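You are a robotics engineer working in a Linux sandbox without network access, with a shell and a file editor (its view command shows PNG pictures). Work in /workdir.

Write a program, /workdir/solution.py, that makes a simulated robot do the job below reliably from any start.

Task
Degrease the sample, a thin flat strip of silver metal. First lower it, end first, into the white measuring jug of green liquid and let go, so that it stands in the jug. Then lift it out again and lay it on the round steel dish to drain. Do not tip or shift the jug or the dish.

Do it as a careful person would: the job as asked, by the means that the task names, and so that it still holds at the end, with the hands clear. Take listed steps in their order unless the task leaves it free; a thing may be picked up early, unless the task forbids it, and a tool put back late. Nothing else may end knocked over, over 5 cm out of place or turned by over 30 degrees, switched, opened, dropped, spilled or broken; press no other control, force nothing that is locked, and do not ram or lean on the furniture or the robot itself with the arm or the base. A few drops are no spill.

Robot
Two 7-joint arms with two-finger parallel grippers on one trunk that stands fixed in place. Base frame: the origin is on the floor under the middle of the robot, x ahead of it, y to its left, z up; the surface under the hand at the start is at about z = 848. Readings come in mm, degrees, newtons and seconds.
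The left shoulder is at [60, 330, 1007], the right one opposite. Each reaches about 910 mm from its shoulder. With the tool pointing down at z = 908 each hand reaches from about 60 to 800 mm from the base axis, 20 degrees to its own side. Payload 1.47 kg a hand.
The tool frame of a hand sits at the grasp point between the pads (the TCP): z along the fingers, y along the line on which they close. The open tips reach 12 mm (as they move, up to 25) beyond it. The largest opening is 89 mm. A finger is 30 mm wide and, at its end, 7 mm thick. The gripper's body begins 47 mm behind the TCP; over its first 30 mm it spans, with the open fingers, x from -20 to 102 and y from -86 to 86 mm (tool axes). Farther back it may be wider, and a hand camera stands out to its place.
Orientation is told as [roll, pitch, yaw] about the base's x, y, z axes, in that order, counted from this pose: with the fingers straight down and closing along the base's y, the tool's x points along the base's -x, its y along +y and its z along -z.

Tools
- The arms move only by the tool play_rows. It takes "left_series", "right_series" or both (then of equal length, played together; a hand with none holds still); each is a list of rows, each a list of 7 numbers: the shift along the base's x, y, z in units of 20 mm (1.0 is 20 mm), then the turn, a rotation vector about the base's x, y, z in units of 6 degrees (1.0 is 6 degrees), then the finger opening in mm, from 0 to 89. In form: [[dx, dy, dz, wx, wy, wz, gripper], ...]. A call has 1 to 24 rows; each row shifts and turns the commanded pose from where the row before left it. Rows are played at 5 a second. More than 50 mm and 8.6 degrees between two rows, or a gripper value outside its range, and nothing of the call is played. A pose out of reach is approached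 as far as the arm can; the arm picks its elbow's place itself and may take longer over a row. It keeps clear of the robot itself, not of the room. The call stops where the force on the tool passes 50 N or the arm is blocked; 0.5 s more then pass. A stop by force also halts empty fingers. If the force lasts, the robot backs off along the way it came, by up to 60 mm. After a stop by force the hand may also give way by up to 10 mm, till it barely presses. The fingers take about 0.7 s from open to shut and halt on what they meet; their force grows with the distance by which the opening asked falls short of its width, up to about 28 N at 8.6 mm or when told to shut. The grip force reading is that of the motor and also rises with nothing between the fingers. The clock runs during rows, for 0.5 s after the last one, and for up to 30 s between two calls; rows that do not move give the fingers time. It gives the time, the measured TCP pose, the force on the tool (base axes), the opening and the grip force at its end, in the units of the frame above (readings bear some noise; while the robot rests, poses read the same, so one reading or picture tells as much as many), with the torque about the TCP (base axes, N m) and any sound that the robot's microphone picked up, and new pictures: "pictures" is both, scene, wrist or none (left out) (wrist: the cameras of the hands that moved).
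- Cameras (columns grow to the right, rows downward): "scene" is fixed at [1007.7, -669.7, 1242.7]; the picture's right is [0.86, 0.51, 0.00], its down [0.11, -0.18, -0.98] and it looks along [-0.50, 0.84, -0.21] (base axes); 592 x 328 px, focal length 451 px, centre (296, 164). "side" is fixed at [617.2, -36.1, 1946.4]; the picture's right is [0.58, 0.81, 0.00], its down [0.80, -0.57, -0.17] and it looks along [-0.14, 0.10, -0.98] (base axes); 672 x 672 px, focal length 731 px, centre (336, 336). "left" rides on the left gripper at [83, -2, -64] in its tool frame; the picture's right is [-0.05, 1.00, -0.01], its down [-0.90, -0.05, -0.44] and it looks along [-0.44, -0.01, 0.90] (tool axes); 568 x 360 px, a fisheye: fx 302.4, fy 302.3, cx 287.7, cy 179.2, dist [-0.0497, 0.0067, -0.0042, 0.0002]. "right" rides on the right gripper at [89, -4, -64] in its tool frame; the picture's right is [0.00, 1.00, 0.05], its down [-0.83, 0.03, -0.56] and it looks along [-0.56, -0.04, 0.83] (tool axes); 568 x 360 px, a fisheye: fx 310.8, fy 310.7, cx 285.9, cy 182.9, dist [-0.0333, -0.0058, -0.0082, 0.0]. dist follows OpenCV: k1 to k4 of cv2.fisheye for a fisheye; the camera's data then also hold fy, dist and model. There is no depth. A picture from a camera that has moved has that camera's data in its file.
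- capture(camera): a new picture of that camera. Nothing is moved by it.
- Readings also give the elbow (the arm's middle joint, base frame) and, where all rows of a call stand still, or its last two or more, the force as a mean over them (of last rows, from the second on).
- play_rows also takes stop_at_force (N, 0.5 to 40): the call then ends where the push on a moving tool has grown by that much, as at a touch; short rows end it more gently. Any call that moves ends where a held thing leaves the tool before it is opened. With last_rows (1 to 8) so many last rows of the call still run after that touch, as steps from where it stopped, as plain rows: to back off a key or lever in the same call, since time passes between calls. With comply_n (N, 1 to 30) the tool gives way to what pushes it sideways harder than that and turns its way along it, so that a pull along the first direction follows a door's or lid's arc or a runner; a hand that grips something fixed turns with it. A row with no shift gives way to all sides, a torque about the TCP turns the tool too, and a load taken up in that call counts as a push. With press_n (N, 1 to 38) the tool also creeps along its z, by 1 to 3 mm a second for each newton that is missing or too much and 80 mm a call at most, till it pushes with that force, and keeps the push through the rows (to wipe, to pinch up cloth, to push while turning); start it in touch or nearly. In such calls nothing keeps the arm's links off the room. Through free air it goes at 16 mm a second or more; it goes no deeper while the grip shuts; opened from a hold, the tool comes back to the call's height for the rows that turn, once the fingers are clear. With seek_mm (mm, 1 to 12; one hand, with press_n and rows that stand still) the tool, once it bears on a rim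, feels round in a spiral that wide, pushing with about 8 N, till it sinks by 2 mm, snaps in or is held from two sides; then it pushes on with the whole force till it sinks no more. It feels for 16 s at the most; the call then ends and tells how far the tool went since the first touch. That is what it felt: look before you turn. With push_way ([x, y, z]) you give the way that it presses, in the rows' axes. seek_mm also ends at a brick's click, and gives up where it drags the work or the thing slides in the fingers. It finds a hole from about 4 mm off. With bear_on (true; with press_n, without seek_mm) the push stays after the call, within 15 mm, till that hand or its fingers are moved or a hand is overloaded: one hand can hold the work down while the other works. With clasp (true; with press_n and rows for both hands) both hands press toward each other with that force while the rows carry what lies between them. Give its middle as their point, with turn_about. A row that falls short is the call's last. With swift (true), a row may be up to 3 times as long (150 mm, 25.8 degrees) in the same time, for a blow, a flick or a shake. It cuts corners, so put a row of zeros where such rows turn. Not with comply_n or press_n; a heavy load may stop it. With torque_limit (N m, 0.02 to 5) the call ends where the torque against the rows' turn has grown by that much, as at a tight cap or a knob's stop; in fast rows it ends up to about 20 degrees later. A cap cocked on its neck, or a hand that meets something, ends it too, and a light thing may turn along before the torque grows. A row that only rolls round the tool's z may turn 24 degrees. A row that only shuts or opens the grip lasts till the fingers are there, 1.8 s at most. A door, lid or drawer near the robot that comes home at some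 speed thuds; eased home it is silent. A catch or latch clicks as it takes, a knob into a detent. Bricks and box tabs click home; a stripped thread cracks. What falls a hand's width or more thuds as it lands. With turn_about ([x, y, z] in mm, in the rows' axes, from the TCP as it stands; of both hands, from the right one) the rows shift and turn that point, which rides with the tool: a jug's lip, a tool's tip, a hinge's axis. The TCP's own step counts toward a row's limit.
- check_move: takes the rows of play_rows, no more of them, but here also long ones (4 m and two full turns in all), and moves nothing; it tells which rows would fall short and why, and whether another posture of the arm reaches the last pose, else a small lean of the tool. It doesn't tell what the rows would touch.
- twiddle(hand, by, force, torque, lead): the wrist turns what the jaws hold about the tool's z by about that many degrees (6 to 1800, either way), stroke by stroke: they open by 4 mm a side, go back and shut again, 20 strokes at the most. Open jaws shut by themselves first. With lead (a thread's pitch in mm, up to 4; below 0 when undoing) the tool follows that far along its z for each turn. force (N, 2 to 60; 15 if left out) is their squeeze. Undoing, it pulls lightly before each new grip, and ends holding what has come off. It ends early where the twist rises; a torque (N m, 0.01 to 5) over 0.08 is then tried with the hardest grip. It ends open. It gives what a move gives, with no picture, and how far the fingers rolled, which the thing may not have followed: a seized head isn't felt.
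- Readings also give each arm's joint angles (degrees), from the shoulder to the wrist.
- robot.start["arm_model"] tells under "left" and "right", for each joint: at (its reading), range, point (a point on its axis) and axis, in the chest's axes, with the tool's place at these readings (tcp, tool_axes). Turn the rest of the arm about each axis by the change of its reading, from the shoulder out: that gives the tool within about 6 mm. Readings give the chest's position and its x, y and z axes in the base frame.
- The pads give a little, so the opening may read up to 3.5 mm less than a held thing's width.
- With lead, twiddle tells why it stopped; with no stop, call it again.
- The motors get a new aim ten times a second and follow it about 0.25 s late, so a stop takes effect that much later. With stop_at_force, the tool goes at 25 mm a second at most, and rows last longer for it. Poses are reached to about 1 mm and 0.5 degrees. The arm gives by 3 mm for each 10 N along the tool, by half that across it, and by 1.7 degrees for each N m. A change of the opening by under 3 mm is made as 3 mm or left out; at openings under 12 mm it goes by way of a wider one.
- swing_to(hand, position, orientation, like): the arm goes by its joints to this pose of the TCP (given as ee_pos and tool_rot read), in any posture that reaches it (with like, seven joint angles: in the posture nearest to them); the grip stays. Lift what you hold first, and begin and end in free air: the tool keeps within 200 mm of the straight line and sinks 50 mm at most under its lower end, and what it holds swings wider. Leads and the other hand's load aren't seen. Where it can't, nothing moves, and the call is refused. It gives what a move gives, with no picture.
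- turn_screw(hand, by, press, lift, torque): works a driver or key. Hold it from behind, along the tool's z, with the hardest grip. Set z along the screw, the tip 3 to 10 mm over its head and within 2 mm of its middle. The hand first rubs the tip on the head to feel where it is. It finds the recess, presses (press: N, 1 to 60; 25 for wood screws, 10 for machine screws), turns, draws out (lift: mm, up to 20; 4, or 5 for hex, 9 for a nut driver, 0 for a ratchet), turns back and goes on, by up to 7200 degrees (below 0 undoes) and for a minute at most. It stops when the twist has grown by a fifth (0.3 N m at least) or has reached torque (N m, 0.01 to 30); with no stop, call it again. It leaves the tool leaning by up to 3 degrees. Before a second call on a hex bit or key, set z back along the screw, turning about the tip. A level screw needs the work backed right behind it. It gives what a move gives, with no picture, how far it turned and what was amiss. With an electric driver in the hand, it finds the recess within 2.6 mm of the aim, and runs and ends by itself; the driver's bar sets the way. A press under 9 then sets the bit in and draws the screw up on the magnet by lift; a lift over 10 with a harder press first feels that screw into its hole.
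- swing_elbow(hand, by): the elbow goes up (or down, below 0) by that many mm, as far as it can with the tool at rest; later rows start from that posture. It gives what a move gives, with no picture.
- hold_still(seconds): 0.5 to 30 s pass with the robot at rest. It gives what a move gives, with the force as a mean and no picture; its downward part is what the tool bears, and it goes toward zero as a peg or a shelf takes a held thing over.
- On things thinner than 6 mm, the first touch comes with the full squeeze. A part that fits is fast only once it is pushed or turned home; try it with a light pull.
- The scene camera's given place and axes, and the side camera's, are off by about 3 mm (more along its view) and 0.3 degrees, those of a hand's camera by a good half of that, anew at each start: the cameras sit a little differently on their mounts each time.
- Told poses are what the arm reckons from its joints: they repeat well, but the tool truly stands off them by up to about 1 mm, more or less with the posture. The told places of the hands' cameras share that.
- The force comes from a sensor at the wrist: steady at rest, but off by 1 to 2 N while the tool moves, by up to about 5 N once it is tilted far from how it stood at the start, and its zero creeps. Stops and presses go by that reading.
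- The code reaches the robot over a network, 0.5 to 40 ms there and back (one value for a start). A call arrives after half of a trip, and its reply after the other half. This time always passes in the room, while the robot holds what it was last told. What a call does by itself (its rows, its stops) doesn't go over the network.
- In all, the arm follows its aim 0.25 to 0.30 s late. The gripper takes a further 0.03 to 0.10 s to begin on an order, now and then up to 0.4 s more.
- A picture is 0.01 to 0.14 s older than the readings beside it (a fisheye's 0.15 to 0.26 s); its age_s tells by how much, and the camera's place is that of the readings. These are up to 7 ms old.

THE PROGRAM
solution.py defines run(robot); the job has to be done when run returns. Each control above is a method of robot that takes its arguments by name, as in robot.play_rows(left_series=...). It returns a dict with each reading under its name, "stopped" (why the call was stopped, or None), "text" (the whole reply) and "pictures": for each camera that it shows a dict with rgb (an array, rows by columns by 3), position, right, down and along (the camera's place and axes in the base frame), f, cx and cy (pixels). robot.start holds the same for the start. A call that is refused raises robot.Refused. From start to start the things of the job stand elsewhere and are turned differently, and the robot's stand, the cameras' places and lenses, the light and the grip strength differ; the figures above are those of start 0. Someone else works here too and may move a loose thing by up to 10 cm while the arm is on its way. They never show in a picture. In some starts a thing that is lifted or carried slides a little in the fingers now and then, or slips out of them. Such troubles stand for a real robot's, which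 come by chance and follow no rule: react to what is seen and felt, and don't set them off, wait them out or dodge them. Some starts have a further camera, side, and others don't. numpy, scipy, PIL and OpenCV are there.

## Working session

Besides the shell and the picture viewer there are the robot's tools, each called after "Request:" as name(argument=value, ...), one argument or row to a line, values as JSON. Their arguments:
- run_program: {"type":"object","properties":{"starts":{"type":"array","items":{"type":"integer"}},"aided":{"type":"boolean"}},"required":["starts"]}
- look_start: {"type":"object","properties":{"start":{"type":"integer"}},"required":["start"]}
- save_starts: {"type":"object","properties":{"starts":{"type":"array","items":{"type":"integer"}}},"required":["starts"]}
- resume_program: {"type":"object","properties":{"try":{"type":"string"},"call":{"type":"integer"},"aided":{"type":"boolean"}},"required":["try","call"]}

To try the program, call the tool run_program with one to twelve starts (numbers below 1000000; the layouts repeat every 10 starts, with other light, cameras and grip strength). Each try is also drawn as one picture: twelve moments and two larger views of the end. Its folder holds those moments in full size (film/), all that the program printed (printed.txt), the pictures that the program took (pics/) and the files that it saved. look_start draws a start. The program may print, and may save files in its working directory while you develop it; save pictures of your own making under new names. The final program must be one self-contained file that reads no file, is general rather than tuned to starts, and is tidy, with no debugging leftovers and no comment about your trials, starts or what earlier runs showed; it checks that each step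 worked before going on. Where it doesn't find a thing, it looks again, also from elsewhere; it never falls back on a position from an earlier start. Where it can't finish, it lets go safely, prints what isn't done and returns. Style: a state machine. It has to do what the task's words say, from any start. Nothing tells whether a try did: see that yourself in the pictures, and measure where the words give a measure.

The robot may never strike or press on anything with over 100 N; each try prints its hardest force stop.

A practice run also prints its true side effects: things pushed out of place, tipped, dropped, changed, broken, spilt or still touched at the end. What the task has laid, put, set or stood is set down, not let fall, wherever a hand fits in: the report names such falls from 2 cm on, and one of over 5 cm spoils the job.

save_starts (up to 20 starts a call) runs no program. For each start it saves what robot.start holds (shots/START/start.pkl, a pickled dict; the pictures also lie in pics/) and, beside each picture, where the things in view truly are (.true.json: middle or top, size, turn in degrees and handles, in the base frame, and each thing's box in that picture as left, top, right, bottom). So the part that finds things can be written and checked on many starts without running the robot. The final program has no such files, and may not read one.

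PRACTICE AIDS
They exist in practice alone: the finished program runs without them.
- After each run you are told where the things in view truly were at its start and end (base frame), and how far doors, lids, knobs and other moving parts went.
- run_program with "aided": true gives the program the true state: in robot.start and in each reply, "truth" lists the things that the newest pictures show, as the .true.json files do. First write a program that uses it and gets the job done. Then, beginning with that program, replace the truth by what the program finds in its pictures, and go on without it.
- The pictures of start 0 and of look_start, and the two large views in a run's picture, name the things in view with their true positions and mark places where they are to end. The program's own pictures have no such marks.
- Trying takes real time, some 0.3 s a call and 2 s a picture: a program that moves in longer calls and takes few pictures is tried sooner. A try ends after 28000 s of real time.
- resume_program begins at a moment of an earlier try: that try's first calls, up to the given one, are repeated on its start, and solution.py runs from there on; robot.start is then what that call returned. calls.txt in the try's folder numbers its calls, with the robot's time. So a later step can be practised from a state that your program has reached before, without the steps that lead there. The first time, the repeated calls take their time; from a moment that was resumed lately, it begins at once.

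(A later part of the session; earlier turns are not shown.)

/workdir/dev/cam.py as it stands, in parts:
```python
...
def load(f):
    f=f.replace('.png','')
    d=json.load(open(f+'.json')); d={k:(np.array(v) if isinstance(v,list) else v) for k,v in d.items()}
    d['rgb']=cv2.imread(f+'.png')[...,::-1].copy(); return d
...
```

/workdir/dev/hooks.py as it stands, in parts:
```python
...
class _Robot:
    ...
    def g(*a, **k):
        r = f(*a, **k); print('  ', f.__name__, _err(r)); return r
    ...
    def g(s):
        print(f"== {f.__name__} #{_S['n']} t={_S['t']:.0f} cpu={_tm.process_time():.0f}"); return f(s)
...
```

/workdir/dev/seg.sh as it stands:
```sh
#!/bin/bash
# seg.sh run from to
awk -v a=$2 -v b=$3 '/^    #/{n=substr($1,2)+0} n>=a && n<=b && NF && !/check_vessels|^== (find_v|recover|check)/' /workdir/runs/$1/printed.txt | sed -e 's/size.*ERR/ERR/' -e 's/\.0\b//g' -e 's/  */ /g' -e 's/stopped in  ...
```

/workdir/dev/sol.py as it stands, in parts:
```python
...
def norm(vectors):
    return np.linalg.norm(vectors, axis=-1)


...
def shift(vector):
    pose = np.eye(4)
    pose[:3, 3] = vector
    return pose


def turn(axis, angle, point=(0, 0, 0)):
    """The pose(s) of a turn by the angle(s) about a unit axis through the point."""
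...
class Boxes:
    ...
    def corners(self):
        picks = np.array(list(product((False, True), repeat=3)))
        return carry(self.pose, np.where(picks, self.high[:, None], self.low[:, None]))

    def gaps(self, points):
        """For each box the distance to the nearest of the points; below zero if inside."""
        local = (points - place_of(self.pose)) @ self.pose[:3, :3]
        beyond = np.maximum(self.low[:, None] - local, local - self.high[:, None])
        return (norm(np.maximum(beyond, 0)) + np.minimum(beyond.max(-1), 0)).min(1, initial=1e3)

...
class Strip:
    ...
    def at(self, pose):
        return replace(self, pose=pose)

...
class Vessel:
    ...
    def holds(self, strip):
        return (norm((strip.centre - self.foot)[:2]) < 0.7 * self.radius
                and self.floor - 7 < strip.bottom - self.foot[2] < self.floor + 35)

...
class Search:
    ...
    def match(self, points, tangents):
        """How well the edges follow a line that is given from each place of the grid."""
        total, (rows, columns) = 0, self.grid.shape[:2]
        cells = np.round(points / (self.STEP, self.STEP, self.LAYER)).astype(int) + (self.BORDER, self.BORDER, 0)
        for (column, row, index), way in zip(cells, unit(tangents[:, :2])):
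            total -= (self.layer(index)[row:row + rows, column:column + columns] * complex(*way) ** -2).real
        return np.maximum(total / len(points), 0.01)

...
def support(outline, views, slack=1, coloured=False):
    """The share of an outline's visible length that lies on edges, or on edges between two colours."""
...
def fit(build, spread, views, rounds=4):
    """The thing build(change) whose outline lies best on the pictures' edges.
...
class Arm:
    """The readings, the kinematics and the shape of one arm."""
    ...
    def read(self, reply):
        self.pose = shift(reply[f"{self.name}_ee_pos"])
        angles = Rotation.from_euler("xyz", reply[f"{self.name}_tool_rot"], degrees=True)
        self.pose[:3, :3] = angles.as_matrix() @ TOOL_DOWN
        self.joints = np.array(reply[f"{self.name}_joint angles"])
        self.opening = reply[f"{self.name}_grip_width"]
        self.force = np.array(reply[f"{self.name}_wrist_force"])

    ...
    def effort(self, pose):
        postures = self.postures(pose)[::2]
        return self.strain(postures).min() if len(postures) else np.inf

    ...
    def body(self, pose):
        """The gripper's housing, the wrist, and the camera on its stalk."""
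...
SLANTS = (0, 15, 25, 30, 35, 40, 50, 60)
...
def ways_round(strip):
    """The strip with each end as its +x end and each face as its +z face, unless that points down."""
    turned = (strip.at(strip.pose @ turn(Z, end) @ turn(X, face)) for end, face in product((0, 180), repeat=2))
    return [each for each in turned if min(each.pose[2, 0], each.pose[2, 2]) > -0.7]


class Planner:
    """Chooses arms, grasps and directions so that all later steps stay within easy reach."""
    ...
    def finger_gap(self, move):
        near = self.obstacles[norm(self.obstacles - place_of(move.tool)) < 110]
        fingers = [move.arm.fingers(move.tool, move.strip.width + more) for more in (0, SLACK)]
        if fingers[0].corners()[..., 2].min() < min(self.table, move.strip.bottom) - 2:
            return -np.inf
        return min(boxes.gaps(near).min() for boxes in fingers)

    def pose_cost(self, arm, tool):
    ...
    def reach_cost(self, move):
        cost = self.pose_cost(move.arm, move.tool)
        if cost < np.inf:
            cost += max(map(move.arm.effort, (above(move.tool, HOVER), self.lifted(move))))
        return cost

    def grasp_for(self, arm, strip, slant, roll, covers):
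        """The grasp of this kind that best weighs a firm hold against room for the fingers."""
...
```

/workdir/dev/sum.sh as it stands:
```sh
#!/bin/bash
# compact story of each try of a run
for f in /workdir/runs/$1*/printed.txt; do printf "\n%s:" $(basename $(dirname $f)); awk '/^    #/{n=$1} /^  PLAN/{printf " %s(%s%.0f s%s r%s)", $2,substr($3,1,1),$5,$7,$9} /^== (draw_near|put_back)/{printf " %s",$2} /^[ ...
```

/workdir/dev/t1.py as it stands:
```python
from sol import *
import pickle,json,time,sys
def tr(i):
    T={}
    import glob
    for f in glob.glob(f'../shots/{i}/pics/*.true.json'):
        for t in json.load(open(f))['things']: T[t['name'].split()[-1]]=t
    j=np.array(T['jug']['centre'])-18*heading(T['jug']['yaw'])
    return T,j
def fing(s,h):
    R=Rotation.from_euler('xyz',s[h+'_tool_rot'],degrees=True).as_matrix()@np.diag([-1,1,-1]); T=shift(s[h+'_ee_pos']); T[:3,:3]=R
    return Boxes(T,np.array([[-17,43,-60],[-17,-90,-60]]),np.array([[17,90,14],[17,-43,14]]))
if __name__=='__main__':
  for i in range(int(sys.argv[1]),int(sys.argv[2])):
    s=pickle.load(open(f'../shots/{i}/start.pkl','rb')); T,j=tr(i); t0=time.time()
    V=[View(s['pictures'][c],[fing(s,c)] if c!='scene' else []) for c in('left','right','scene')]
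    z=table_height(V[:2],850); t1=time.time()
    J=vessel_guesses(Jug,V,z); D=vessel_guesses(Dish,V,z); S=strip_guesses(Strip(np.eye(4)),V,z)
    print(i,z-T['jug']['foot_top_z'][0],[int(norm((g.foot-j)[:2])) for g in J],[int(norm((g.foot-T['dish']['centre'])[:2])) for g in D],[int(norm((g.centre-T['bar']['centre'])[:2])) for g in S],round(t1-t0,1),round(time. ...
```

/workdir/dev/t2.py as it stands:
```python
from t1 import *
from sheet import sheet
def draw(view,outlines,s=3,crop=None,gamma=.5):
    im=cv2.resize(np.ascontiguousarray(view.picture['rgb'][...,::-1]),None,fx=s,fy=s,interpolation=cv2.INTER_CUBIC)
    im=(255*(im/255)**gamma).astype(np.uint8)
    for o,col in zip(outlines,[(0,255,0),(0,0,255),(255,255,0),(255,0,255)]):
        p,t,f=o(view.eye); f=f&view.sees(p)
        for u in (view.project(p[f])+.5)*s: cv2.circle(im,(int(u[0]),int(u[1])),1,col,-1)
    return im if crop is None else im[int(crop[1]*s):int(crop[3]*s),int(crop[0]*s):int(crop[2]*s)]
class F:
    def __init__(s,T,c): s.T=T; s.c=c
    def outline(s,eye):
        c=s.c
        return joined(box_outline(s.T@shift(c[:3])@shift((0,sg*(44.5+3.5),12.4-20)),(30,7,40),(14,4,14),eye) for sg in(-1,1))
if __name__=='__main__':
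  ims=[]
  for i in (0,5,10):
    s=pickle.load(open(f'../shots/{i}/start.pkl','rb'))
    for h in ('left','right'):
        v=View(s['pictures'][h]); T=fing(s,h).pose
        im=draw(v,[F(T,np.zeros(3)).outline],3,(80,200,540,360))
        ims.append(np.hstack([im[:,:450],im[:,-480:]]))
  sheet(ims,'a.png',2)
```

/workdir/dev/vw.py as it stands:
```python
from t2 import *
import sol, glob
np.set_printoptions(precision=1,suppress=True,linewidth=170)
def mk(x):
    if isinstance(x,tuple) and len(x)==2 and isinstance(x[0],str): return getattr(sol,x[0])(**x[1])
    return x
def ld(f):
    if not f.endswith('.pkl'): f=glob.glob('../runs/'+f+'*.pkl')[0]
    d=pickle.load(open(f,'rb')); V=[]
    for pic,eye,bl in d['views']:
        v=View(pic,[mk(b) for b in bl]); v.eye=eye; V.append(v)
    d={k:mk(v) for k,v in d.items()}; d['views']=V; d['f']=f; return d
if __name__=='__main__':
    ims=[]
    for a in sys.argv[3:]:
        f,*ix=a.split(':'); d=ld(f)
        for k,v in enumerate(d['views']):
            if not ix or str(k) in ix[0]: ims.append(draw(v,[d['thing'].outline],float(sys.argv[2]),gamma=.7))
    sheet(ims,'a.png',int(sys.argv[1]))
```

View /workdir/dev/a.png

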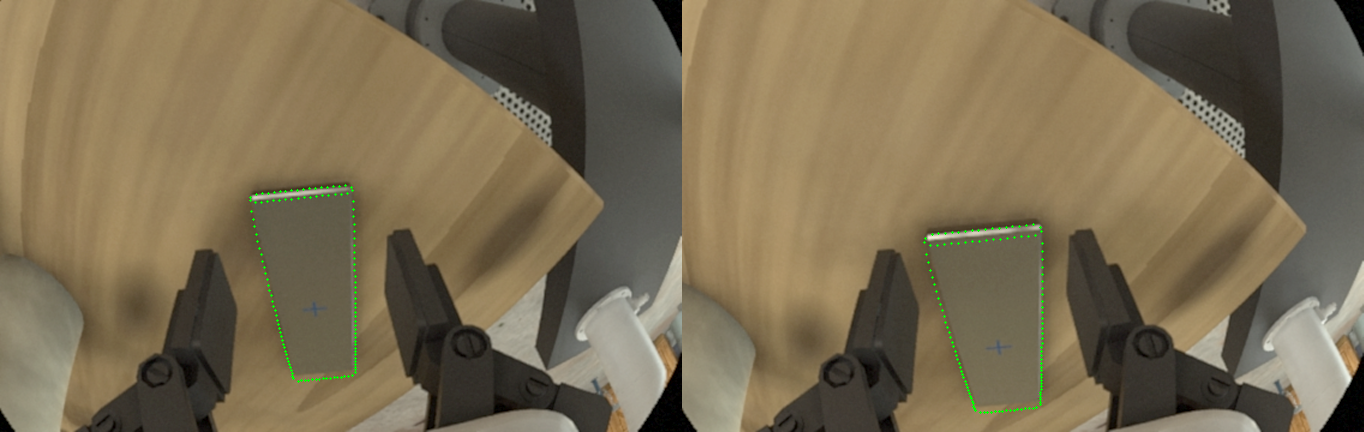

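```bash
cd /workdir/dev; cat > t9.py <<'E'
from vw import *
import re
rows=[]
fs=sorted(glob.glob('../runs/01[01]_*/v*_approach.pkl'))
seen141=0
for f in fs:
    if '141' in f and '011' in f:
        seen141+=1
        if seen141>7: continue
    try: d=ld(f)
    except Exception as e: continue
    s=d['thing']; V=d['views']; T=d['truth']['bar']
    err=norm((s.centre-T['c'])[:2])
    col=not(d['jug'].holds(s) or d['dish'].holds(s))
    s2=fit(lambda c: s.at(s.pose@shift(c[:3])@turn(Z,c[3])),[3,3,2,3],V)
    rows.append((err>10,col,[support(x.outline,V,k,col) for x in (s,s2) for k in (1,2,3)],f[8:28],err))
for bad in (False,True):
  for col in (True,False):
    R=[r for r in rows if r[0]==bad and r[1]==col]
    if not R: continue
    print('bad',bad,'col',col,len(R))
    R.sort(key=lambda r:r[2][4]*(-1 if bad else 1))
    for r in R[:5]: print('  ',[round(float(x),2) for x in r[2]],r[3],round(r[4]))
E
OMP_NUM_THREADS=1 python t9.py
```

```text
bad False col True 56
   [0.63, 0.64, 0.65, 0.59, 0.6, 0.61] 011_start138/v10_app 3
   [0.58, 0.63, 0.7, 0.58, 0.63, 0.7] 011_start138/v05_app 2
   [0.73, 0.73, 0.75, 0.73, 0.73, 0.75] 011_start150/v09_app 2
   [0.6, 0.67, 0.72, 0.74, 0.75, 0.75] 010_start134/v09_app 1
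   [0.73, 0.75, 0.77, 0.73, 0.75, 0.77] 011_start147/v05_app 2
bad False col False 101
   [0.7, 0.84, 0.85, 0.42, 0.51, 0.76] 010_start141/v49_app 7
   [0.61, 0.73, 0.87, 0.46, 0.52, 0.67] 010_start141/v50_app 8
   [0.77, 0.83, 0.87, 0.57, 0.62, 0.66] 010_start141/v40_app 6
   [0.61, 0.63, 0.79, 0.72, 0.72, 0.94] 011_start148/v39_app 1
   [0.62, 0.62, 0.67, 0.58, 0.73, 1.0] 010_start139/v18_app 2
bad True col True 10
   [0.31, 0.31, 0.31, 0.31, 0.31, 0.31] 011_start144/v04_app 88
   [0.21, 0.21, 0.21, 0.21, 0.21, 0.21] 011_start141/v04_app 52
   [0.03, 0.03, 0.03, 0.1, 0.13, 0.15] 010_start142/v04_app 52
   [0.1, 0.1, 0.1, 0.1, 0.1, 0.1] 010_start147/v04_app 93
   [0.06, 0.06, 0.06, 0.06, 0.06, 0.06] 010_start136/v04_app 89
```

```bash
cd /workdir && grep -n "moved\|^[A-Z_]*:" runs/011_start148/printed.txt | head -12; bash dev/sum.sh 011_start148 900
```

```text
41:DIP: the strip has slipped out of the fingers
81:DIP: the strip has slid in the fingers
124:   !! moved jug [788.0, -86.0, 914.0] -> [798.0, -78.0, 914.0]
126:TAKE: the strip has slipped out of the fingers
130:RECOVER: the jug is no longer where it was
157:   !! moved jug [798.0, -78.0, 914.0] -> [799.0, -76.0, 914.0]
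199:   !! moved jug [800.0, -76.0, 914.0] -> [787.0, -55.0, 914.0]
201:TAKE: the strip has slipped out of the fingers
205:RECOVER: the jug is no longer where it was
224:DRAW_NEAR: no hand can take the strip where it is
237:DRAW_NEAR: no hand can take the strip where it is
250:DRAW_NEAR: no hand can take the strip where it is

011_start148: take(l9 s-0 r180) dip(l7 s-0 r180) #48 DIP: slipped; take(l11 s-0 r180) dip(l8 s-0 r180) #86 DIP: slid; dip(l5 s4 r180) take(r3 s-0 r180) #135 !! moved jug [788, -86, 914] -> [798, -78, 914]; #136 TAKE: slipped; #137 RECOVER: the jug is GONE; take(r54 s40 r180) #178 !! moved jug [798, -78, 914] -> [799, -76, 914]; dip(r8 s44 r180) take(r3 s-0 r180) #220 !! moved jug [800, -76, 914] -> [787, -55, 914]; #221 TAKE: slipped; #222 RECOVER: the jug is GONE; take(l0 s-0 r0) draw_near #250 DRAW_NEAR: no hand can take the strip where it is; take(l0 s-0 r0) draw_near #261 DRAW_NEAR: no hand can take the strip where it is; take(l0 s-0 r0) draw_near #272 DRAW_NEAR: no hand can take the strip where it is; take(l0 s-0 r0) draw_near #283 DRAW_NEAR: no hand can take the strip where it is; take(l0 s-0 r0) draw_near #294 DRAW_NEAR: no hand can take the strip where it is; take(l0 s-0 r0) draw_near #305 DR
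```

```bash
cd /workdir && bash dev/seg.sh 011_start148 118 140 | cut -c1-135; bash dev/seg.sh 011_start148 212 250 | cut -c1-135; sed -n '134,137p;219,221p' runs/011_start148/calls.txt | cut -c1-250; cd dev; sed -i 's/r\[2\]\[4\]/r[2][2]/; s/R\[:5\]/R[:3]/' t9.py; OMP_NUM_THREADS=1 python t9.py
```

```text
 #118 165s swing l [774.7 -26.7 1067.6] F[-0.5 2. -3. ] g53.6/0 dq 1 bar [830, -98, 931] y-2 t77 
 #119 166s swing l [774.4 -26.2 1051.7] F[-0.7 1.8 -3. ] g53.6/0 dq 1 bar [830, -98, 931] y-2 t77 
 SEE drift v29 sup 0.66 [0.71, 0.6] jug [802.2 -96.4 968.9] r 47.9 h 110.9 handle 142 ERR [-0.1 0.5 -0.1] yaw 143
 SEE strip_near v30 sup 0.91 [0.99, 0.82] strip [828.5 -96.9 930.4] az -1.6 tilt 75.3 ERR [-1.5 1.1 -0.6] (yaw -2 tilt 77)
== take #121 t=167 cpu=45
 PLAN take right cost 3.1 slant -0 roll 180 g [59.1 0. 18.3] az -2 rise 75.3 tool [825.8 -96.9 992.3]
 #122 172s swing l [555. 171.2 1138.8] F[-1.2 2.4 -2.3] g53.6/0.2 dq 0 bar [830, -98, 931] y-2 t77 
 #123 174s swing l [335.1 369.5 1226.8] F[-0.6 2.9 -3.8] g53.6/0 dq 12 bar [830, -98, 931] y-2 t77 
 #124 176s play_ r [314.1 -372.2 1221.4] F[0.3 0. -0.1] g53.9/0.2 bar [830, -98, 931] y-2 t77 
 #125 179s swing r [569.7 -235. 1136. ] F[0.4 0.3 -0.2] g53.9/0.1 dq 1 bar [830, -98, 931] y-2 t77 
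 #126 181s swing r [825.9 -97.5 1051.2] F[1.3 0. -0.5] g53.9/0 dq 1 bar [830, -98, 931] y-2 t77 
 #127 184s play_ r [825.6 -96.8 1023.1] F[1.6 -0.1 -0.1] g53.9/0.1 bar [830, -98, 931] y-2 t77 
 SEE approach v31 sup 0.92 [0.92] strip [828.5 -97.4 930.4] az -1.6 tilt 75.3 ERR [-1.5 0.6 -0.6] (yaw -2 tilt 77)
 #130 187s play_ r [825.6 -97.4 1000.6] F[1.4 0.2 -0.2] g53.9/0.1 bar [830, -98, 931] y-2 t77 
 SEE approach v32 sup 0.94 [0.94] strip [828.5 -97.4 930.4] az -1.6 tilt 75.3 ERR [-1.5 0.6 -0.6] (yaw -2 tilt 77)
 #133 190s play_ r [825.7 -97.3 991.9] F[1.4 0.1 -0.4] g53.9/0.1 bar [830, -98, 931] y-2 t77 
 #134 192s play_ r [825.7 -97.2 991.9] F[1.6 0.1 -0.2] g40/27.3 bar [830, -98, 931] y-2 t77 rel [-57.8 0.9 19.5] 
 #135 194s play_ r [825.2 -96.9 1003.3] F[1.4 0. -3. ] g40/28.1 bar [829, -97, 943] y-2 t77 rel [-57.4 0.2 18.9] 
 !! moved jug [788, -86, 914] -> [798, -78, 914]
 #136 196s play_ r [825.2 -96.9 1093. ] F[1.4 0. -0.5] g0/16.4 bar [811, -94, 924] y-114 t121 rel [-167.2 -2.2 28.2] STOP
TAKE: the strip has slipped out of the fingers
 #137 197s play_ r [825.2 -97.2 1092.7] F[1.4 0. -0.6] g53.6/0 bar [811, -94, 924] y-114 t121 
RECOVER: the jug is no longer where it was
 #212 291s play_ r [837.7 -78.8 1024.8] F[1.2 -0.2 0. ] g53.6/0 bar [840, -78, 931] y16 t75 
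 SEE approach v49 sup 0.92 [0.92] strip [840. -77.3 931.2] az 15.3 tilt 75 ERR [-0. 0.7 0.2] (yaw 16 tilt 75)
 #215 294s play_ r [837.6 -78.9 1001.8] F[1.1 -0.1 0. ] g53.6/0.1 bar [840, -78, 931] y16 t75 
 SEE approach v50 sup 0.91 [0.91] strip [840. -77.6 930.9] az 15.4 tilt 75 ERR [-0. 0.4 -0.1] (yaw 16 tilt 75)
 #218 297s play_ r [837.8 -78.9 992.6] F[1. -0.2 -0.4] g53.6/0 bar [840, -78, 931] y16 t75 
 #219 299s play_ r [837.9 -78.7 993. ] F[1.2 0. -0.3] g40/27.1 bar [840, -78, 931] y15 t75 rel [-59.3 0.3 18.3] 
 #220 300s play_ r [838.1 -79.1 1005.3] F[1.2 0. -2.6] g40/27.8 bar [841, -78, 943] y14 t75 rel [-59.3 0.3 19.2] 
 !! moved jug [800, -76, 914] -> [787, -55, 914]
 #221 302s play_ r [837.7 -79.2 1050.1] F[0.9 0.1 -0.1] g0/22.6 bar [795, -74, 924] y-131 t122 rel [-132.1 -16.2 -5.2] STOP
TAKE: the strip has slipped out of the fingers
 #222 303s play_ r [837.7 -79.2 1050.3] F[1. -0.2 -0.2] g53.9/0.1 bar [795, -74, 924] y-131 t122 
RECOVER: the jug is no longer where it was
 #233 308s swing r [575.3 -225.6 1136.1] F[0.7 0.3 -0.2] g53.9/0 dq 2 bar [795, -74, 924] y-131 t122 
 #234 310s swing r [313. -372.2 1221.4] F[0.6 0. -0.2] g53.9/0.1 dq 17 bar [795, -74, 924] y-131 t122 
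 #240 315s swing r [523.2 -242.3 1144. ] F[0.3 0.2 0.2] g53.9/0.1 dq 0 bar [795, -74, 924] y-131 t122 
 #241 316s swing r [733.5 -113.8 1066.6] F[-0.2 0.2 0.2] g53.9/0.1 dq 0 bar [795, -74, 924] y-131 t122 
 #244 319s swing r [713.8 -55.5 1061.5] F[0.5 0.4 -0.3] g53.9/0 dq 1 bar [795, -74, 924] y-131 t122 
 SEE find_vessel v53 sup 0.78 [0.82, 0.74] jug [799.9 -67.1 969.4] r 47.9 h 109.9 handle None ERR [-0.2 0.2 0.4] yaw 137
 fit_handle jug [799.9 -67.1 969.4] r 47.9 h 109.9 handle 136 ERR [-0.2 0.2 0.4] yaw 137
== find_strip #246 t=320 cpu=68
 #247 323s swing r [749.3 -61.2 1068.8] F[0.5 -0.1 -0.4] g53.9/0.1 dq 3 bar [795, -74, 924] y-131 t122 
 #250 326s swing r [768.7 -124.9 1074.6] F[-0.1 0.4 -0.1] g53.9/0 dq 1 bar [795, -74, 924] y-131 t122 
 SEE drift v54 sup 0.70 [0.67, 0.74] jug [799.9 -67.1 969.4] r 47.9 h 109.9 handle 136 ERR [-0.2 0.2 0.4] yaw 137
 SEE strip_near v55 sup 0.84 [0.9, 0.76] strip [795.3 -72.6 923. ] az -130 tilt 57.4 ERR [0.3 1.4 -1. ] (yaw -131 tilt 122)
== take #252 t=327 cpu=71
 PLAN take left cost inf slant -0 roll 0 g [74.2 0. 18.3] az -130 rise 57.4 tool [779.4 -91.4 995.4]
== draw_near #252 t=327 cpu=71
DRAW_NEAR: no hand can take the strip where it is
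== find_strip #257 t=332 cpu=71
134 192.1 s play_rows
135 193.7 s play_rows
136 196.0 s play_rows
137 197.4 s play_rows
219 298.6 s play_rows
220 300.2 s play_rows
221 301.7 s play_rows
bad False col True 56
   [0.43, 0.5, 0.6, 0.8, 0.8, 0.82] 011_start141/v14_app 3
   [0.45, 0.55, 0.62, 0.8, 0.8, 0.82] 011_start141/v09_app 3
   [0.63, 0.64, 0.65, 0.59, 0.6, 0.61] 011_start138/v10_app 3
bad False col False 101
   [0.62, 0.62, 0.67, 0.58, 0.73, 1.0] 010_start139/v18_app 2
   [0.61, 0.63, 0.79, 0.72, 0.72, 0.94] 011_start148/v39_app 1
   [0.68, 0.76, 0.83, 0.95, 0.95, 0.96] 011_start136/v24_app 1
bad True col True 10
   [0.31, 0.31, 0.31, 0.31, 0.31, 0.31] 011_start144/v04_app 88
   [0.21, 0.21, 0.21, 0.21, 0.21, 0.21] 011_start141/v04_app 52
   [0.1, 0.1, 0.1, 0.1, 0.1, 0.1] 010_start147/v04_app 93
```

```bash
cd /workdir && cat > dev/slips.py <<'E'
import glob,re,sys,numpy as np
for f in sorted(glob.glob('/workdir/runs/0*/printed.txt')):
    run=f.split('/')[-2]
    if run[:3]<sys.argv[1]: continue
    L=open(f).read().split('\n'); prev=None; mv=''
    for i,l in enumerate(L):
        if '!! moved' in l:
            a,b=[np.array(eval(x)) for x in re.findall(r'\[[^\]]*\]',l)]; mv=f"{l.split()[2]} moved {b-a}"
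        m=re.match(r'\s+#(\d+) (\d+)s (\w+) (\w) \[([^\]]*)\].* g([\d.]+)/.*bar (\[[^\]]*\]) y(\S+) t(\S+)',l)
        if m:
            cur=(int(m[1]),m[3],np.array(m[5].split(),float),float(m[6]),np.array(eval(m[7])),m[8],m[9])
            if prev and 35<prev[3]<43 and cur[3]<30: print(run[:3],run[9:],'#',cur[0],cur[1],'dz %.0f'%(cur[2][2]-prev[2][2]),prev[4].astype(int),prev[5],prev[6],'->',(cur[4]-prev[4]).astype(int),cur[5],cur[6],mv)
            prev=cur; mv=''
E
python dev/slips.py 008 | sed 's/\.0//g; s/  */ /g'; ls runs/011_start148 | grep -v pkl; ls runs/011_start148/film | head -20
```

```text
008 22 # 42 play_ dz 49 [357 -95 868] 26 0 -> [ 1 -1 -13] 25 0 
009 131 # 49 swing dz 124 [389 -45 917] 72 0 -> [ -9 -31 -63] 40 0 
009 131 # 75 play_ dz 36 [379 -75 866] 40 0 -> [ 2 0 -12] 40 0 
009 131 # 102 play_ dz 40 [381 -74 866] 40 0 -> [ 1 1 -12] 35 0 
009 133 # 39 play_ dz 38 [ 442 -158 869] -42 0 -> [ -1 1 -12] -40 0 
009 133 # 165 play_ dz 33 [ 755 -215 939] -12 80 -> [ -1 -2 -12] -13 82 
009 136 # 43 play_ dz 50 [ 422 -135 864] -147 0 -> [ -3 -4 -12] -139 0 
009 136 # 496 play_ dz 62 [ 658 -236 922] 129 80 -> [-10 -6 1] 104 82 
009 136 # 606 play_ dz 40 [ 657 -236 934] 131 78 -> [ 2 -1 -12] 132 80 
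009 138 # 61 swing dz -10 [732 144 986] -151 0 -> [ 11 10 -125] -141 0 
010 133 # 39 play_ dz 50 [ 442 -157 869] -42 0 -> [ -6 0 -12] -31 0 
010 136 # 431 play_ dz 40 [ 632 -240 933] -91 75 -> [ 2 -3 -11] -90 78 
010 139 # 108 play_ dz 42 [623 27 922] -34 79 -> [ 4 1 -2] -30 80 jug moved [ 2. -2. 0.]
010 139 # 168 play_ dz 39 [623 25 921] -32 76 -> [ 1 0 -2] -31 78 
010 141 # 85 play_ dz 50 [ 607 -171 933] 123 68 -> [ 5 -10 -11] 122 70 jug moved [ 6. -7. 0.]
010 147 # 144 play_ dz 50 [ 687 -154 931] -12 76 -> [ 4 0 -12] -10 79 
011 138 # 43 play_ dz 48 [732 144 872] -151 0 -> [ -1 -5 -11] -144 0 
011 138 # 114 play_ dz 44 [830 -99 942] -1 75 -> [ 4 6 -10] 3 78 jug moved [2. 1. 0.]
011 145 # 50 swing dz 100 [ 600 -205 909] -53 0 -> [ 13 3 -58] -55 0 
011 145 # 82 swing dz 122 [ 613 -200 909] -54 1 -> [ 3 1 -58] -58 0 
011 147 # 80 play_ dz 70 [ 683 -171 931] -46 78 -> [ -5 6 -13] -14 75 jug moved [-3. -3. 0.]
011 147 # 144 play_ dz 56 [ 677 -172 930] -45 77 -> [-32 32 -17] 130 118 jug moved [-3. 3. 0.]
011 148 # 48 swing dz 10 [732 144 919] -151 0 -> [ 13 -7 -58] -134 0 
011 148 # 136 play_ dz 90 [829 -97 943] -2 77 -> [-18 3 -19] -114 121 jug moved [10. 8. 0.]
011 148 # 221 play_ dz 45 [841 -78 943] 14 75 -> [-46 4 -19] -131 122 jug moved [-13. 21. 0.]
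011 153 # 40 play_ dz 12 [ 442 -158 857] -42 0 -> [1 2 0] -42 0 
011 153 # 67 play_ dz 12 [ 442 -157 857] -42 0 -> [0 1 0] -43 0 
calls.txt
film
film.png
pics
printed.txt
solution.py
00_0s.png
01_44s.png
02_75s.png
03_108s.png
04_129s.png
05_176s.png
06_244s.png
07_304s.png
08_341s.png
09_366s.png
10_390s.png
11_418s.png
```

```bash
cd /workdir/dev; cat t5.py | head -20; cat > t10.py <<'E'
from vw import *
d=ld('011_start148/v55')
start=pickle.load(open('../shots/8/start.pkl','rb'))
arms=[Arm(n,start) for n in ('left','right')]
P=Planner(arms,d['jug'],d['dish']); s=d['thing']
print(s.pose, s.size, d['jug'])
for turned in ways_round(s):
  for arm,slant,roll in product(arms[1:],SLANTS,(0,180)):
    m=P.grasp_for(arm,turned,slant,roll,np.arange(26,9,-1.5))
    print(round(turned.pose[2,2],1),arm.name,slant,roll,'cost %.1f gap %.1f pose %.1f reach %.1f'%(m.cost,P.finger_gap(m),P.pose_cost(arm,m.tool),P.reach_cost(m)))
E
OMP_NUM_THREADS=1 python t10.py
```

```text
from t1 import *
np.set_printoptions(precision=1,suppress=True,linewidth=170)
def desc(m):
    if m.cost==np.inf: return 'INF'
    z=m.grasp[:3,2]; sl=np.degrees(np.arctan2(-z[0],-z[2])); roll=0 if m.grasp[1,1]>0 else 180
    Q=m.arm.postures(m.tool); c=m.arm.strain(Q)
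    return f"{m.arm.name} cost {m.cost:.1f} slant {sl:.0f} roll {roll} gx {m.grasp[0,3]:.0f} az {azimuth_of(m.strip.pose[:3,0]):.0f} rise {np.degrees(np.arcsin(m.strip.pose[2,0])):.1f} tooltilt {np.degrees(np.arccos(-m.tool[2,2])):.0f} strain {c.min():.1f} q {Q[c.argmin()].round()}"
def world(i):
    s=pickle.load(open(f'../shots/{i}/start.pkl','rb')); T,j=tr(i); z=T['jug']['foot_top_z'][0]
    arms=[Arm(h,s) for h in('left','right')]
    jug=Jug(np.array([*j[:2],z]),handle=T['jug']['yaw']); dish=Dish(np.array([*T['dish']['centre'][:2],z]))
    strip=Strip(sloped([*T['bar']['centre'][:2],z+3],T['bar']['yaw'],0))
    return arms,jug,dish,strip
if __name__=='__main__':
  for i in range(int(sys.argv[1]),int(sys.argv[2])):
    arms,jug,dish,strip=world(i)
    P=Planner(arms,jug,dish); t=time.time()
    m=P.take(strip,P.dip); print(i,'time',round(time.time()-t,1)); print('  pick',desc(m))
    d=P.dip(m); print('  dip ',desc(d),'gap',P.finger_gap(d).round(1))
    r=P.take(strip.at(standing(strip,jug,azimuth_of(d.strip.pose[:3,0]),12)),P.lay); print('  retr',desc(r),'gap',round(P.finger_gap(r),1))
[[ -0.3   0.8   0.5 795.3]
 [ -0.4  -0.6   0.6 -72.6]
 [  0.8   0.    0.5 923. ]
 [  0.    0.    0.    1. ]] [139.3  40.    6. ] Jug(foot=array([799.9, -67.1, 859.5]), radius=np.float64(47.94193752421075), height=np.float64(109.86694015964963), wall=3.0, floor=np.float64(3.995161460350896), taper=0.85, handle=136)
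0.5 right 0 0 cost 19.1 gap 1.5 pose inf reach inf
0.5 right 0 180 cost 19.1 gap 1.5 pose inf reach inf
0.5 right 15 0 cost 35.8 gap -2.5 pose inf reach inf
0.5 right 15 180 cost 35.8 gap -2.5 pose inf reach inf
0.5 right 25 0 cost 28.2 gap -0.9 pose inf reach inf
0.5 right 25 180 cost 28.2 gap -0.9 pose inf reach inf
0.5 right 30 0 cost 25.4 gap 0.3 pose inf reach inf
0.5 right 30 180 cost 25.4 gap 0.3 pose inf reach inf
0.5 right 35 0 cost 21.7 gap 1.2 pose inf reach inf
0.5 right 35 180 cost 21.7 gap 1.2 pose inf reach inf
0.5 right 40 0 cost 19.9 gap 1.3 pose inf reach inf
0.5 right 40 180 cost 19.9 gap 1.3 pose inf reach inf
0.5 right 50 0 cost 20.2 gap 2.1 pose inf reach inf
0.5 right 50 180 cost 20.2 gap 2.1 pose inf reach inf
0.5 right 60 0 cost 23.9 gap 2.5 pose inf reach inf
0.5 right 60 180 cost 23.9 gap 2.5 pose inf reach inf
-0.5 right 0 0 cost 19.1 gap 1.5 pose inf reach inf
-0.5 right 0 180 cost 19.1 gap 1.5 pose inf reach inf
-0.5 right 15 0 cost 44.1 gap -3.4 pose inf reach inf
-0.5 right 15 180 cost 44.1 gap -3.4 pose inf reach inf
-0.5 right 25 0 cost 46.9 gap -3.4 pose inf reach inf
-0.5 right 25 180 cost 46.9 gap -3.4 pose inf reach inf
-0.5 right 30 0 cost 48.5 gap -3.8 pose inf reach inf
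-0.5 right 30 180 cost 48.5 gap -3.8 pose inf reach inf
-0.5 right 35 0 cost 49.0 gap -3.8 pose inf reach inf
-0.5 right 35 180 cost 49.0 gap -3.8 pose inf reach inf
-0.5 right 40 0 cost 47.6 gap -2.3 pose inf reach inf
-0.5 right 40 180 cost 47.6 gap -2.3 pose inf reach inf
-0.5 right 50 0 cost 41.5 gap -1.4 pose inf reach inf
-0.5 right 50 180 cost 41.5 gap -1.4 pose 0.3 reach 0.6
-0.5 right 60 0 cost 39.8 gap -0.7 pose 1.4 reach 1.7
-0.5 right 60 180 cost 39.8 gap -0.7 pose 0.2 reach 0.5
```

```bash
cd /workdir/dev; cat > t10.py <<'E'
from vw import *
d=ld('011_start148/v55')
start=pickle.load(open('../shots/8/start.pkl','rb'))
arms=[Arm(n,start) for n in ('left','right')]
P=Planner(arms,d['jug'],d['dish']); s=d['thing']
for arm in arms:
  print(arm.shoulder,arm.spans[-1],arm.limits)
  for roll in (0,180):
    m=P.grasp_for(arm,s,0,roll,np.arange(26,9,-1.5)); b=arm.body(m.tool)
    print(b.gaps(P.obstacles), b.corners()[...,2].min()-P.table, arm.effort(m.tool))
print(m.tool)
E
OMP_NUM_THREADS=1 python t10.py
```

```text
[  60.1  329.9 1007.2] 648.8772497621869 [[-175. -116. -175.   -3. -175.  -95. -175.]
 [ 175.  118.  175.  181.  175.  178.  175.]]
[ 28.2  37.3  93.8 151.9  11.6  37.2] 68.98004990124582 inf
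[ 28.2  37.3  26.1 151.9 123.1 106.4] 129.79902234301665 inf
[  59.9 -330.1 1007.2] 648.8335973618143 [[-175. -116. -175.   -3. -175.  -95. -175.]
 [ 175.  118.  175.  181.  175.  178.  175.]]
[ 28.2  37.3  93.8 151.9   8.4  36.1] 71.16087983834814 inf
[ 28.2  37.3  26.1 151.9 120.  106.1] 129.79902234301665 inf
[[ -0.3  -0.8  -0.5 779.1]
 [ -0.4   0.6  -0.6 -91.7]
 [  0.8  -0.   -0.5 996.2]
 [  0.    0.    0.    1. ]]
```

```bash
cd /workdir; for f in runs/01[01]_*/printed.txt; do echo -n "${f:5:3}_${f:14:3}: "; grep -h "PLAN take" $f | awk '{printf "%s%.0f/s%s/r%.0f ", substr($3,1,1),$5,$7,$(NF-4)}' | sed 's/s-0/s0/g' | tr ' ' '\n' | uniq | head -7 | tr '\n' ' '; echo; done; cat dev/t8.py
```

```text
010_130: l9/s0/r0 l6/s50/r77 
010_133: r5/s0/r0 r6/s0/r0 r3/s0/r0 
010_134: r15/s0/r0 r26/s30/r0 
010_135: r10/s0/r0 r16/s30/r71 
010_136: l7/s0/r0 r4/s60/r0 r5/s60/r0 r6/s60/r0 r8/s60/r0 
010_138: l9/s0/r0 l0/s0/r0 
010_139: l8/s0/r0 l4/s50/r79 l7/s60/r79 l4/s0/r75 l7/s60/r78 l4/s0/r75 
010_141: l7/s0/r0 r6/s60/r0 r8/s60/r0 l3/s20/r0 l3/s30/r0 
010_142: l6/s0/r0 l4/s0/r75 
010_147: l8/s0/r0 r6/s60/r0 r9/s60/r0 r5/s60/r0 l7/s0/r0 
011_136: l11/s0/r0 r9/s50/r0 r8/s35/r0 
011_138: l9/s0/r0 l10/s0/r0 r3/s0/r75 r8/s0/r78 r3/s0/r74 
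011_139: r6/s0/r0 l6/s0/r0 l2/s15/r81 
011_141: l6/s0/r0 
011_144: r15/s0/r0 r12/s35/r0 
011_145: r12/s0/r0 r9/s40/r77 
011_147: l9/s0/r0 l7/s30/r0 l11/s0/r0 l6/s0/r0 r28/s60/r0 l7/s0/r0 
011_148: l9/s0/r0 l11/s0/r0 r3/s0/r75 r54/s40/r0 r3/s0/r75 l0/s0/r57 l0/s0/r58 
011_150: r9/s0/r0 l8/s0/r0 l7/s30/r76 
011_153: r5/s0/r0 r6/s0/r0 r3/s0/r0 
from t5 import *
import multiprocessing as mp, sol
class Fake:
    class Refused(Exception): pass
    def __init__(s,start): s.start=start; s.n=0
def run1(seed):
    rng=np.random.default_rng(seed); s=pickle.load(open(f'../shots/{seed%20}/start.pkl','rb'))
    arms,jug,dish,strip=world(seed%20); z=jug.foot[2]
    while seed>=10:
        jug=Jug(np.array([rng.uniform(590,835),rng.uniform(-230,120),z]),handle=rng.uniform(0,360))
        dish=Dish(np.array([rng.uniform(570,860),rng.uniform(-150,270),z]))
        strip=Strip(sloped([rng.uniform(330,760),rng.uniform(-300,170),z+3],rng.uniform(0,360),0))
        P=np.vstack([jug.surface(),dish.surface()]); P[:,2]=z+3
        if 160<norm(jug.foot-dish.foot)<345 and strip.boxes().gaps(P)[0]>30 and norm((jug.surface()-dish.foot)[:,:2]).min()>90 and norm(dish.foot[:2])<860 and norm(jug.foot[:2])<850: break
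    rig=Rig(Fake(s)); rig.table=z; log=[]; 
    def call(control,**k):
        if control=='swing_to':
            a=[x for x in rig.arms if x.name==k['hand']][0]; log.append((abs(a.joints-k['like']).max(),bool(a.load))); a.joints=np.array(k['like']); a.pose=shift(k['position']); a.pose[:3,:3]=Rotation.from_euler('xyz',k['orientation'],degrees=True).as_matrix()@TOOL_DOWN
    def to(a,pose):
        q=a.posture_near(pose,a.joints,.1)
        if q is None: raise Setback('glide unreachable')
        a.joints,a.pose=q,pose
    rig.call=call; rig.look=lambda *c:[None]; rig.past_load=lambda v:v
    P=Planner(rig.arms,jug,dish); out=''; t0=time.time()
    try:
        for a in rig.arms: rig.park(a)
        for k,on in enumerate((P.dip,P.lay)):
            rig.things=[jug,dish,strip,replace(jug,height=140)]
            if not rig.inspect(strip.centre+40*sin(strip.tilt)*Z,210): raise Setback('inspect')
            m=P.take(strip,on); out+=f' {m.arm.name[0]}{m.cost:.0f}s{abs(np.degrees(np.arctan2(-m.grasp[0,2],-m.grasp[2,2]))):.0f}'
            if m.cost>30: g,st=P.drag(strip,450*X); raise Setback(f'take; drag {g.cost:.0f} {st}')
            a=m.arm; rig.make_room_for(a); a.opening=54; rig.travel(a,above(m.tool,HOVER),m.tool); to(a,m.tool); a.opening=40; a.load=m.strip.at(inverse(m.grasp)); rig.things=[jug,dish]
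            to(a,P.lifted(m)); d=on(Move(a,a.held(a.pose),m.grasp))
            if d.cost==np.inf: raise Setback('onward')
            n=len(log); rig.travel(a,P.lifted(d),d.tool); out+=f'({sum(l[0] for l in log[n:]):.0f})'; to(a,d.tool); a.load=None; a.opening=54; to(a,above(d.tool,HOVER))
            strip=strip.at(standing(strip,jug,azimuth_of(d.strip.pose[:3,0]),90-d.strip.tilt+2.7)) if k==0 else d.strip
        rig.things=[jug,dish,strip]
        if not rig.inspect(strip.centre,210): raise Setback('inspect')
        for a in rig.arms: rig.park(a)
    except Setback as e: out+=f'\n  FAIL {e} jug {jug.foot[:2].round()} {jug.handle:.0f} dish {dish.foot[:2].round()} strip {strip.centre[:2].round()} {azimuth_of(strip.pose[:3,0]):.0f}\n'
    return f'{seed}:{out} {time.time()-t0:.0f}s'
if __name__=='__main__':
    with mp.Pool(2) as p: print(' | '.join(p.map(run1,range(int(sys.argv[1]),int(sys.argv[2])),1)))
```

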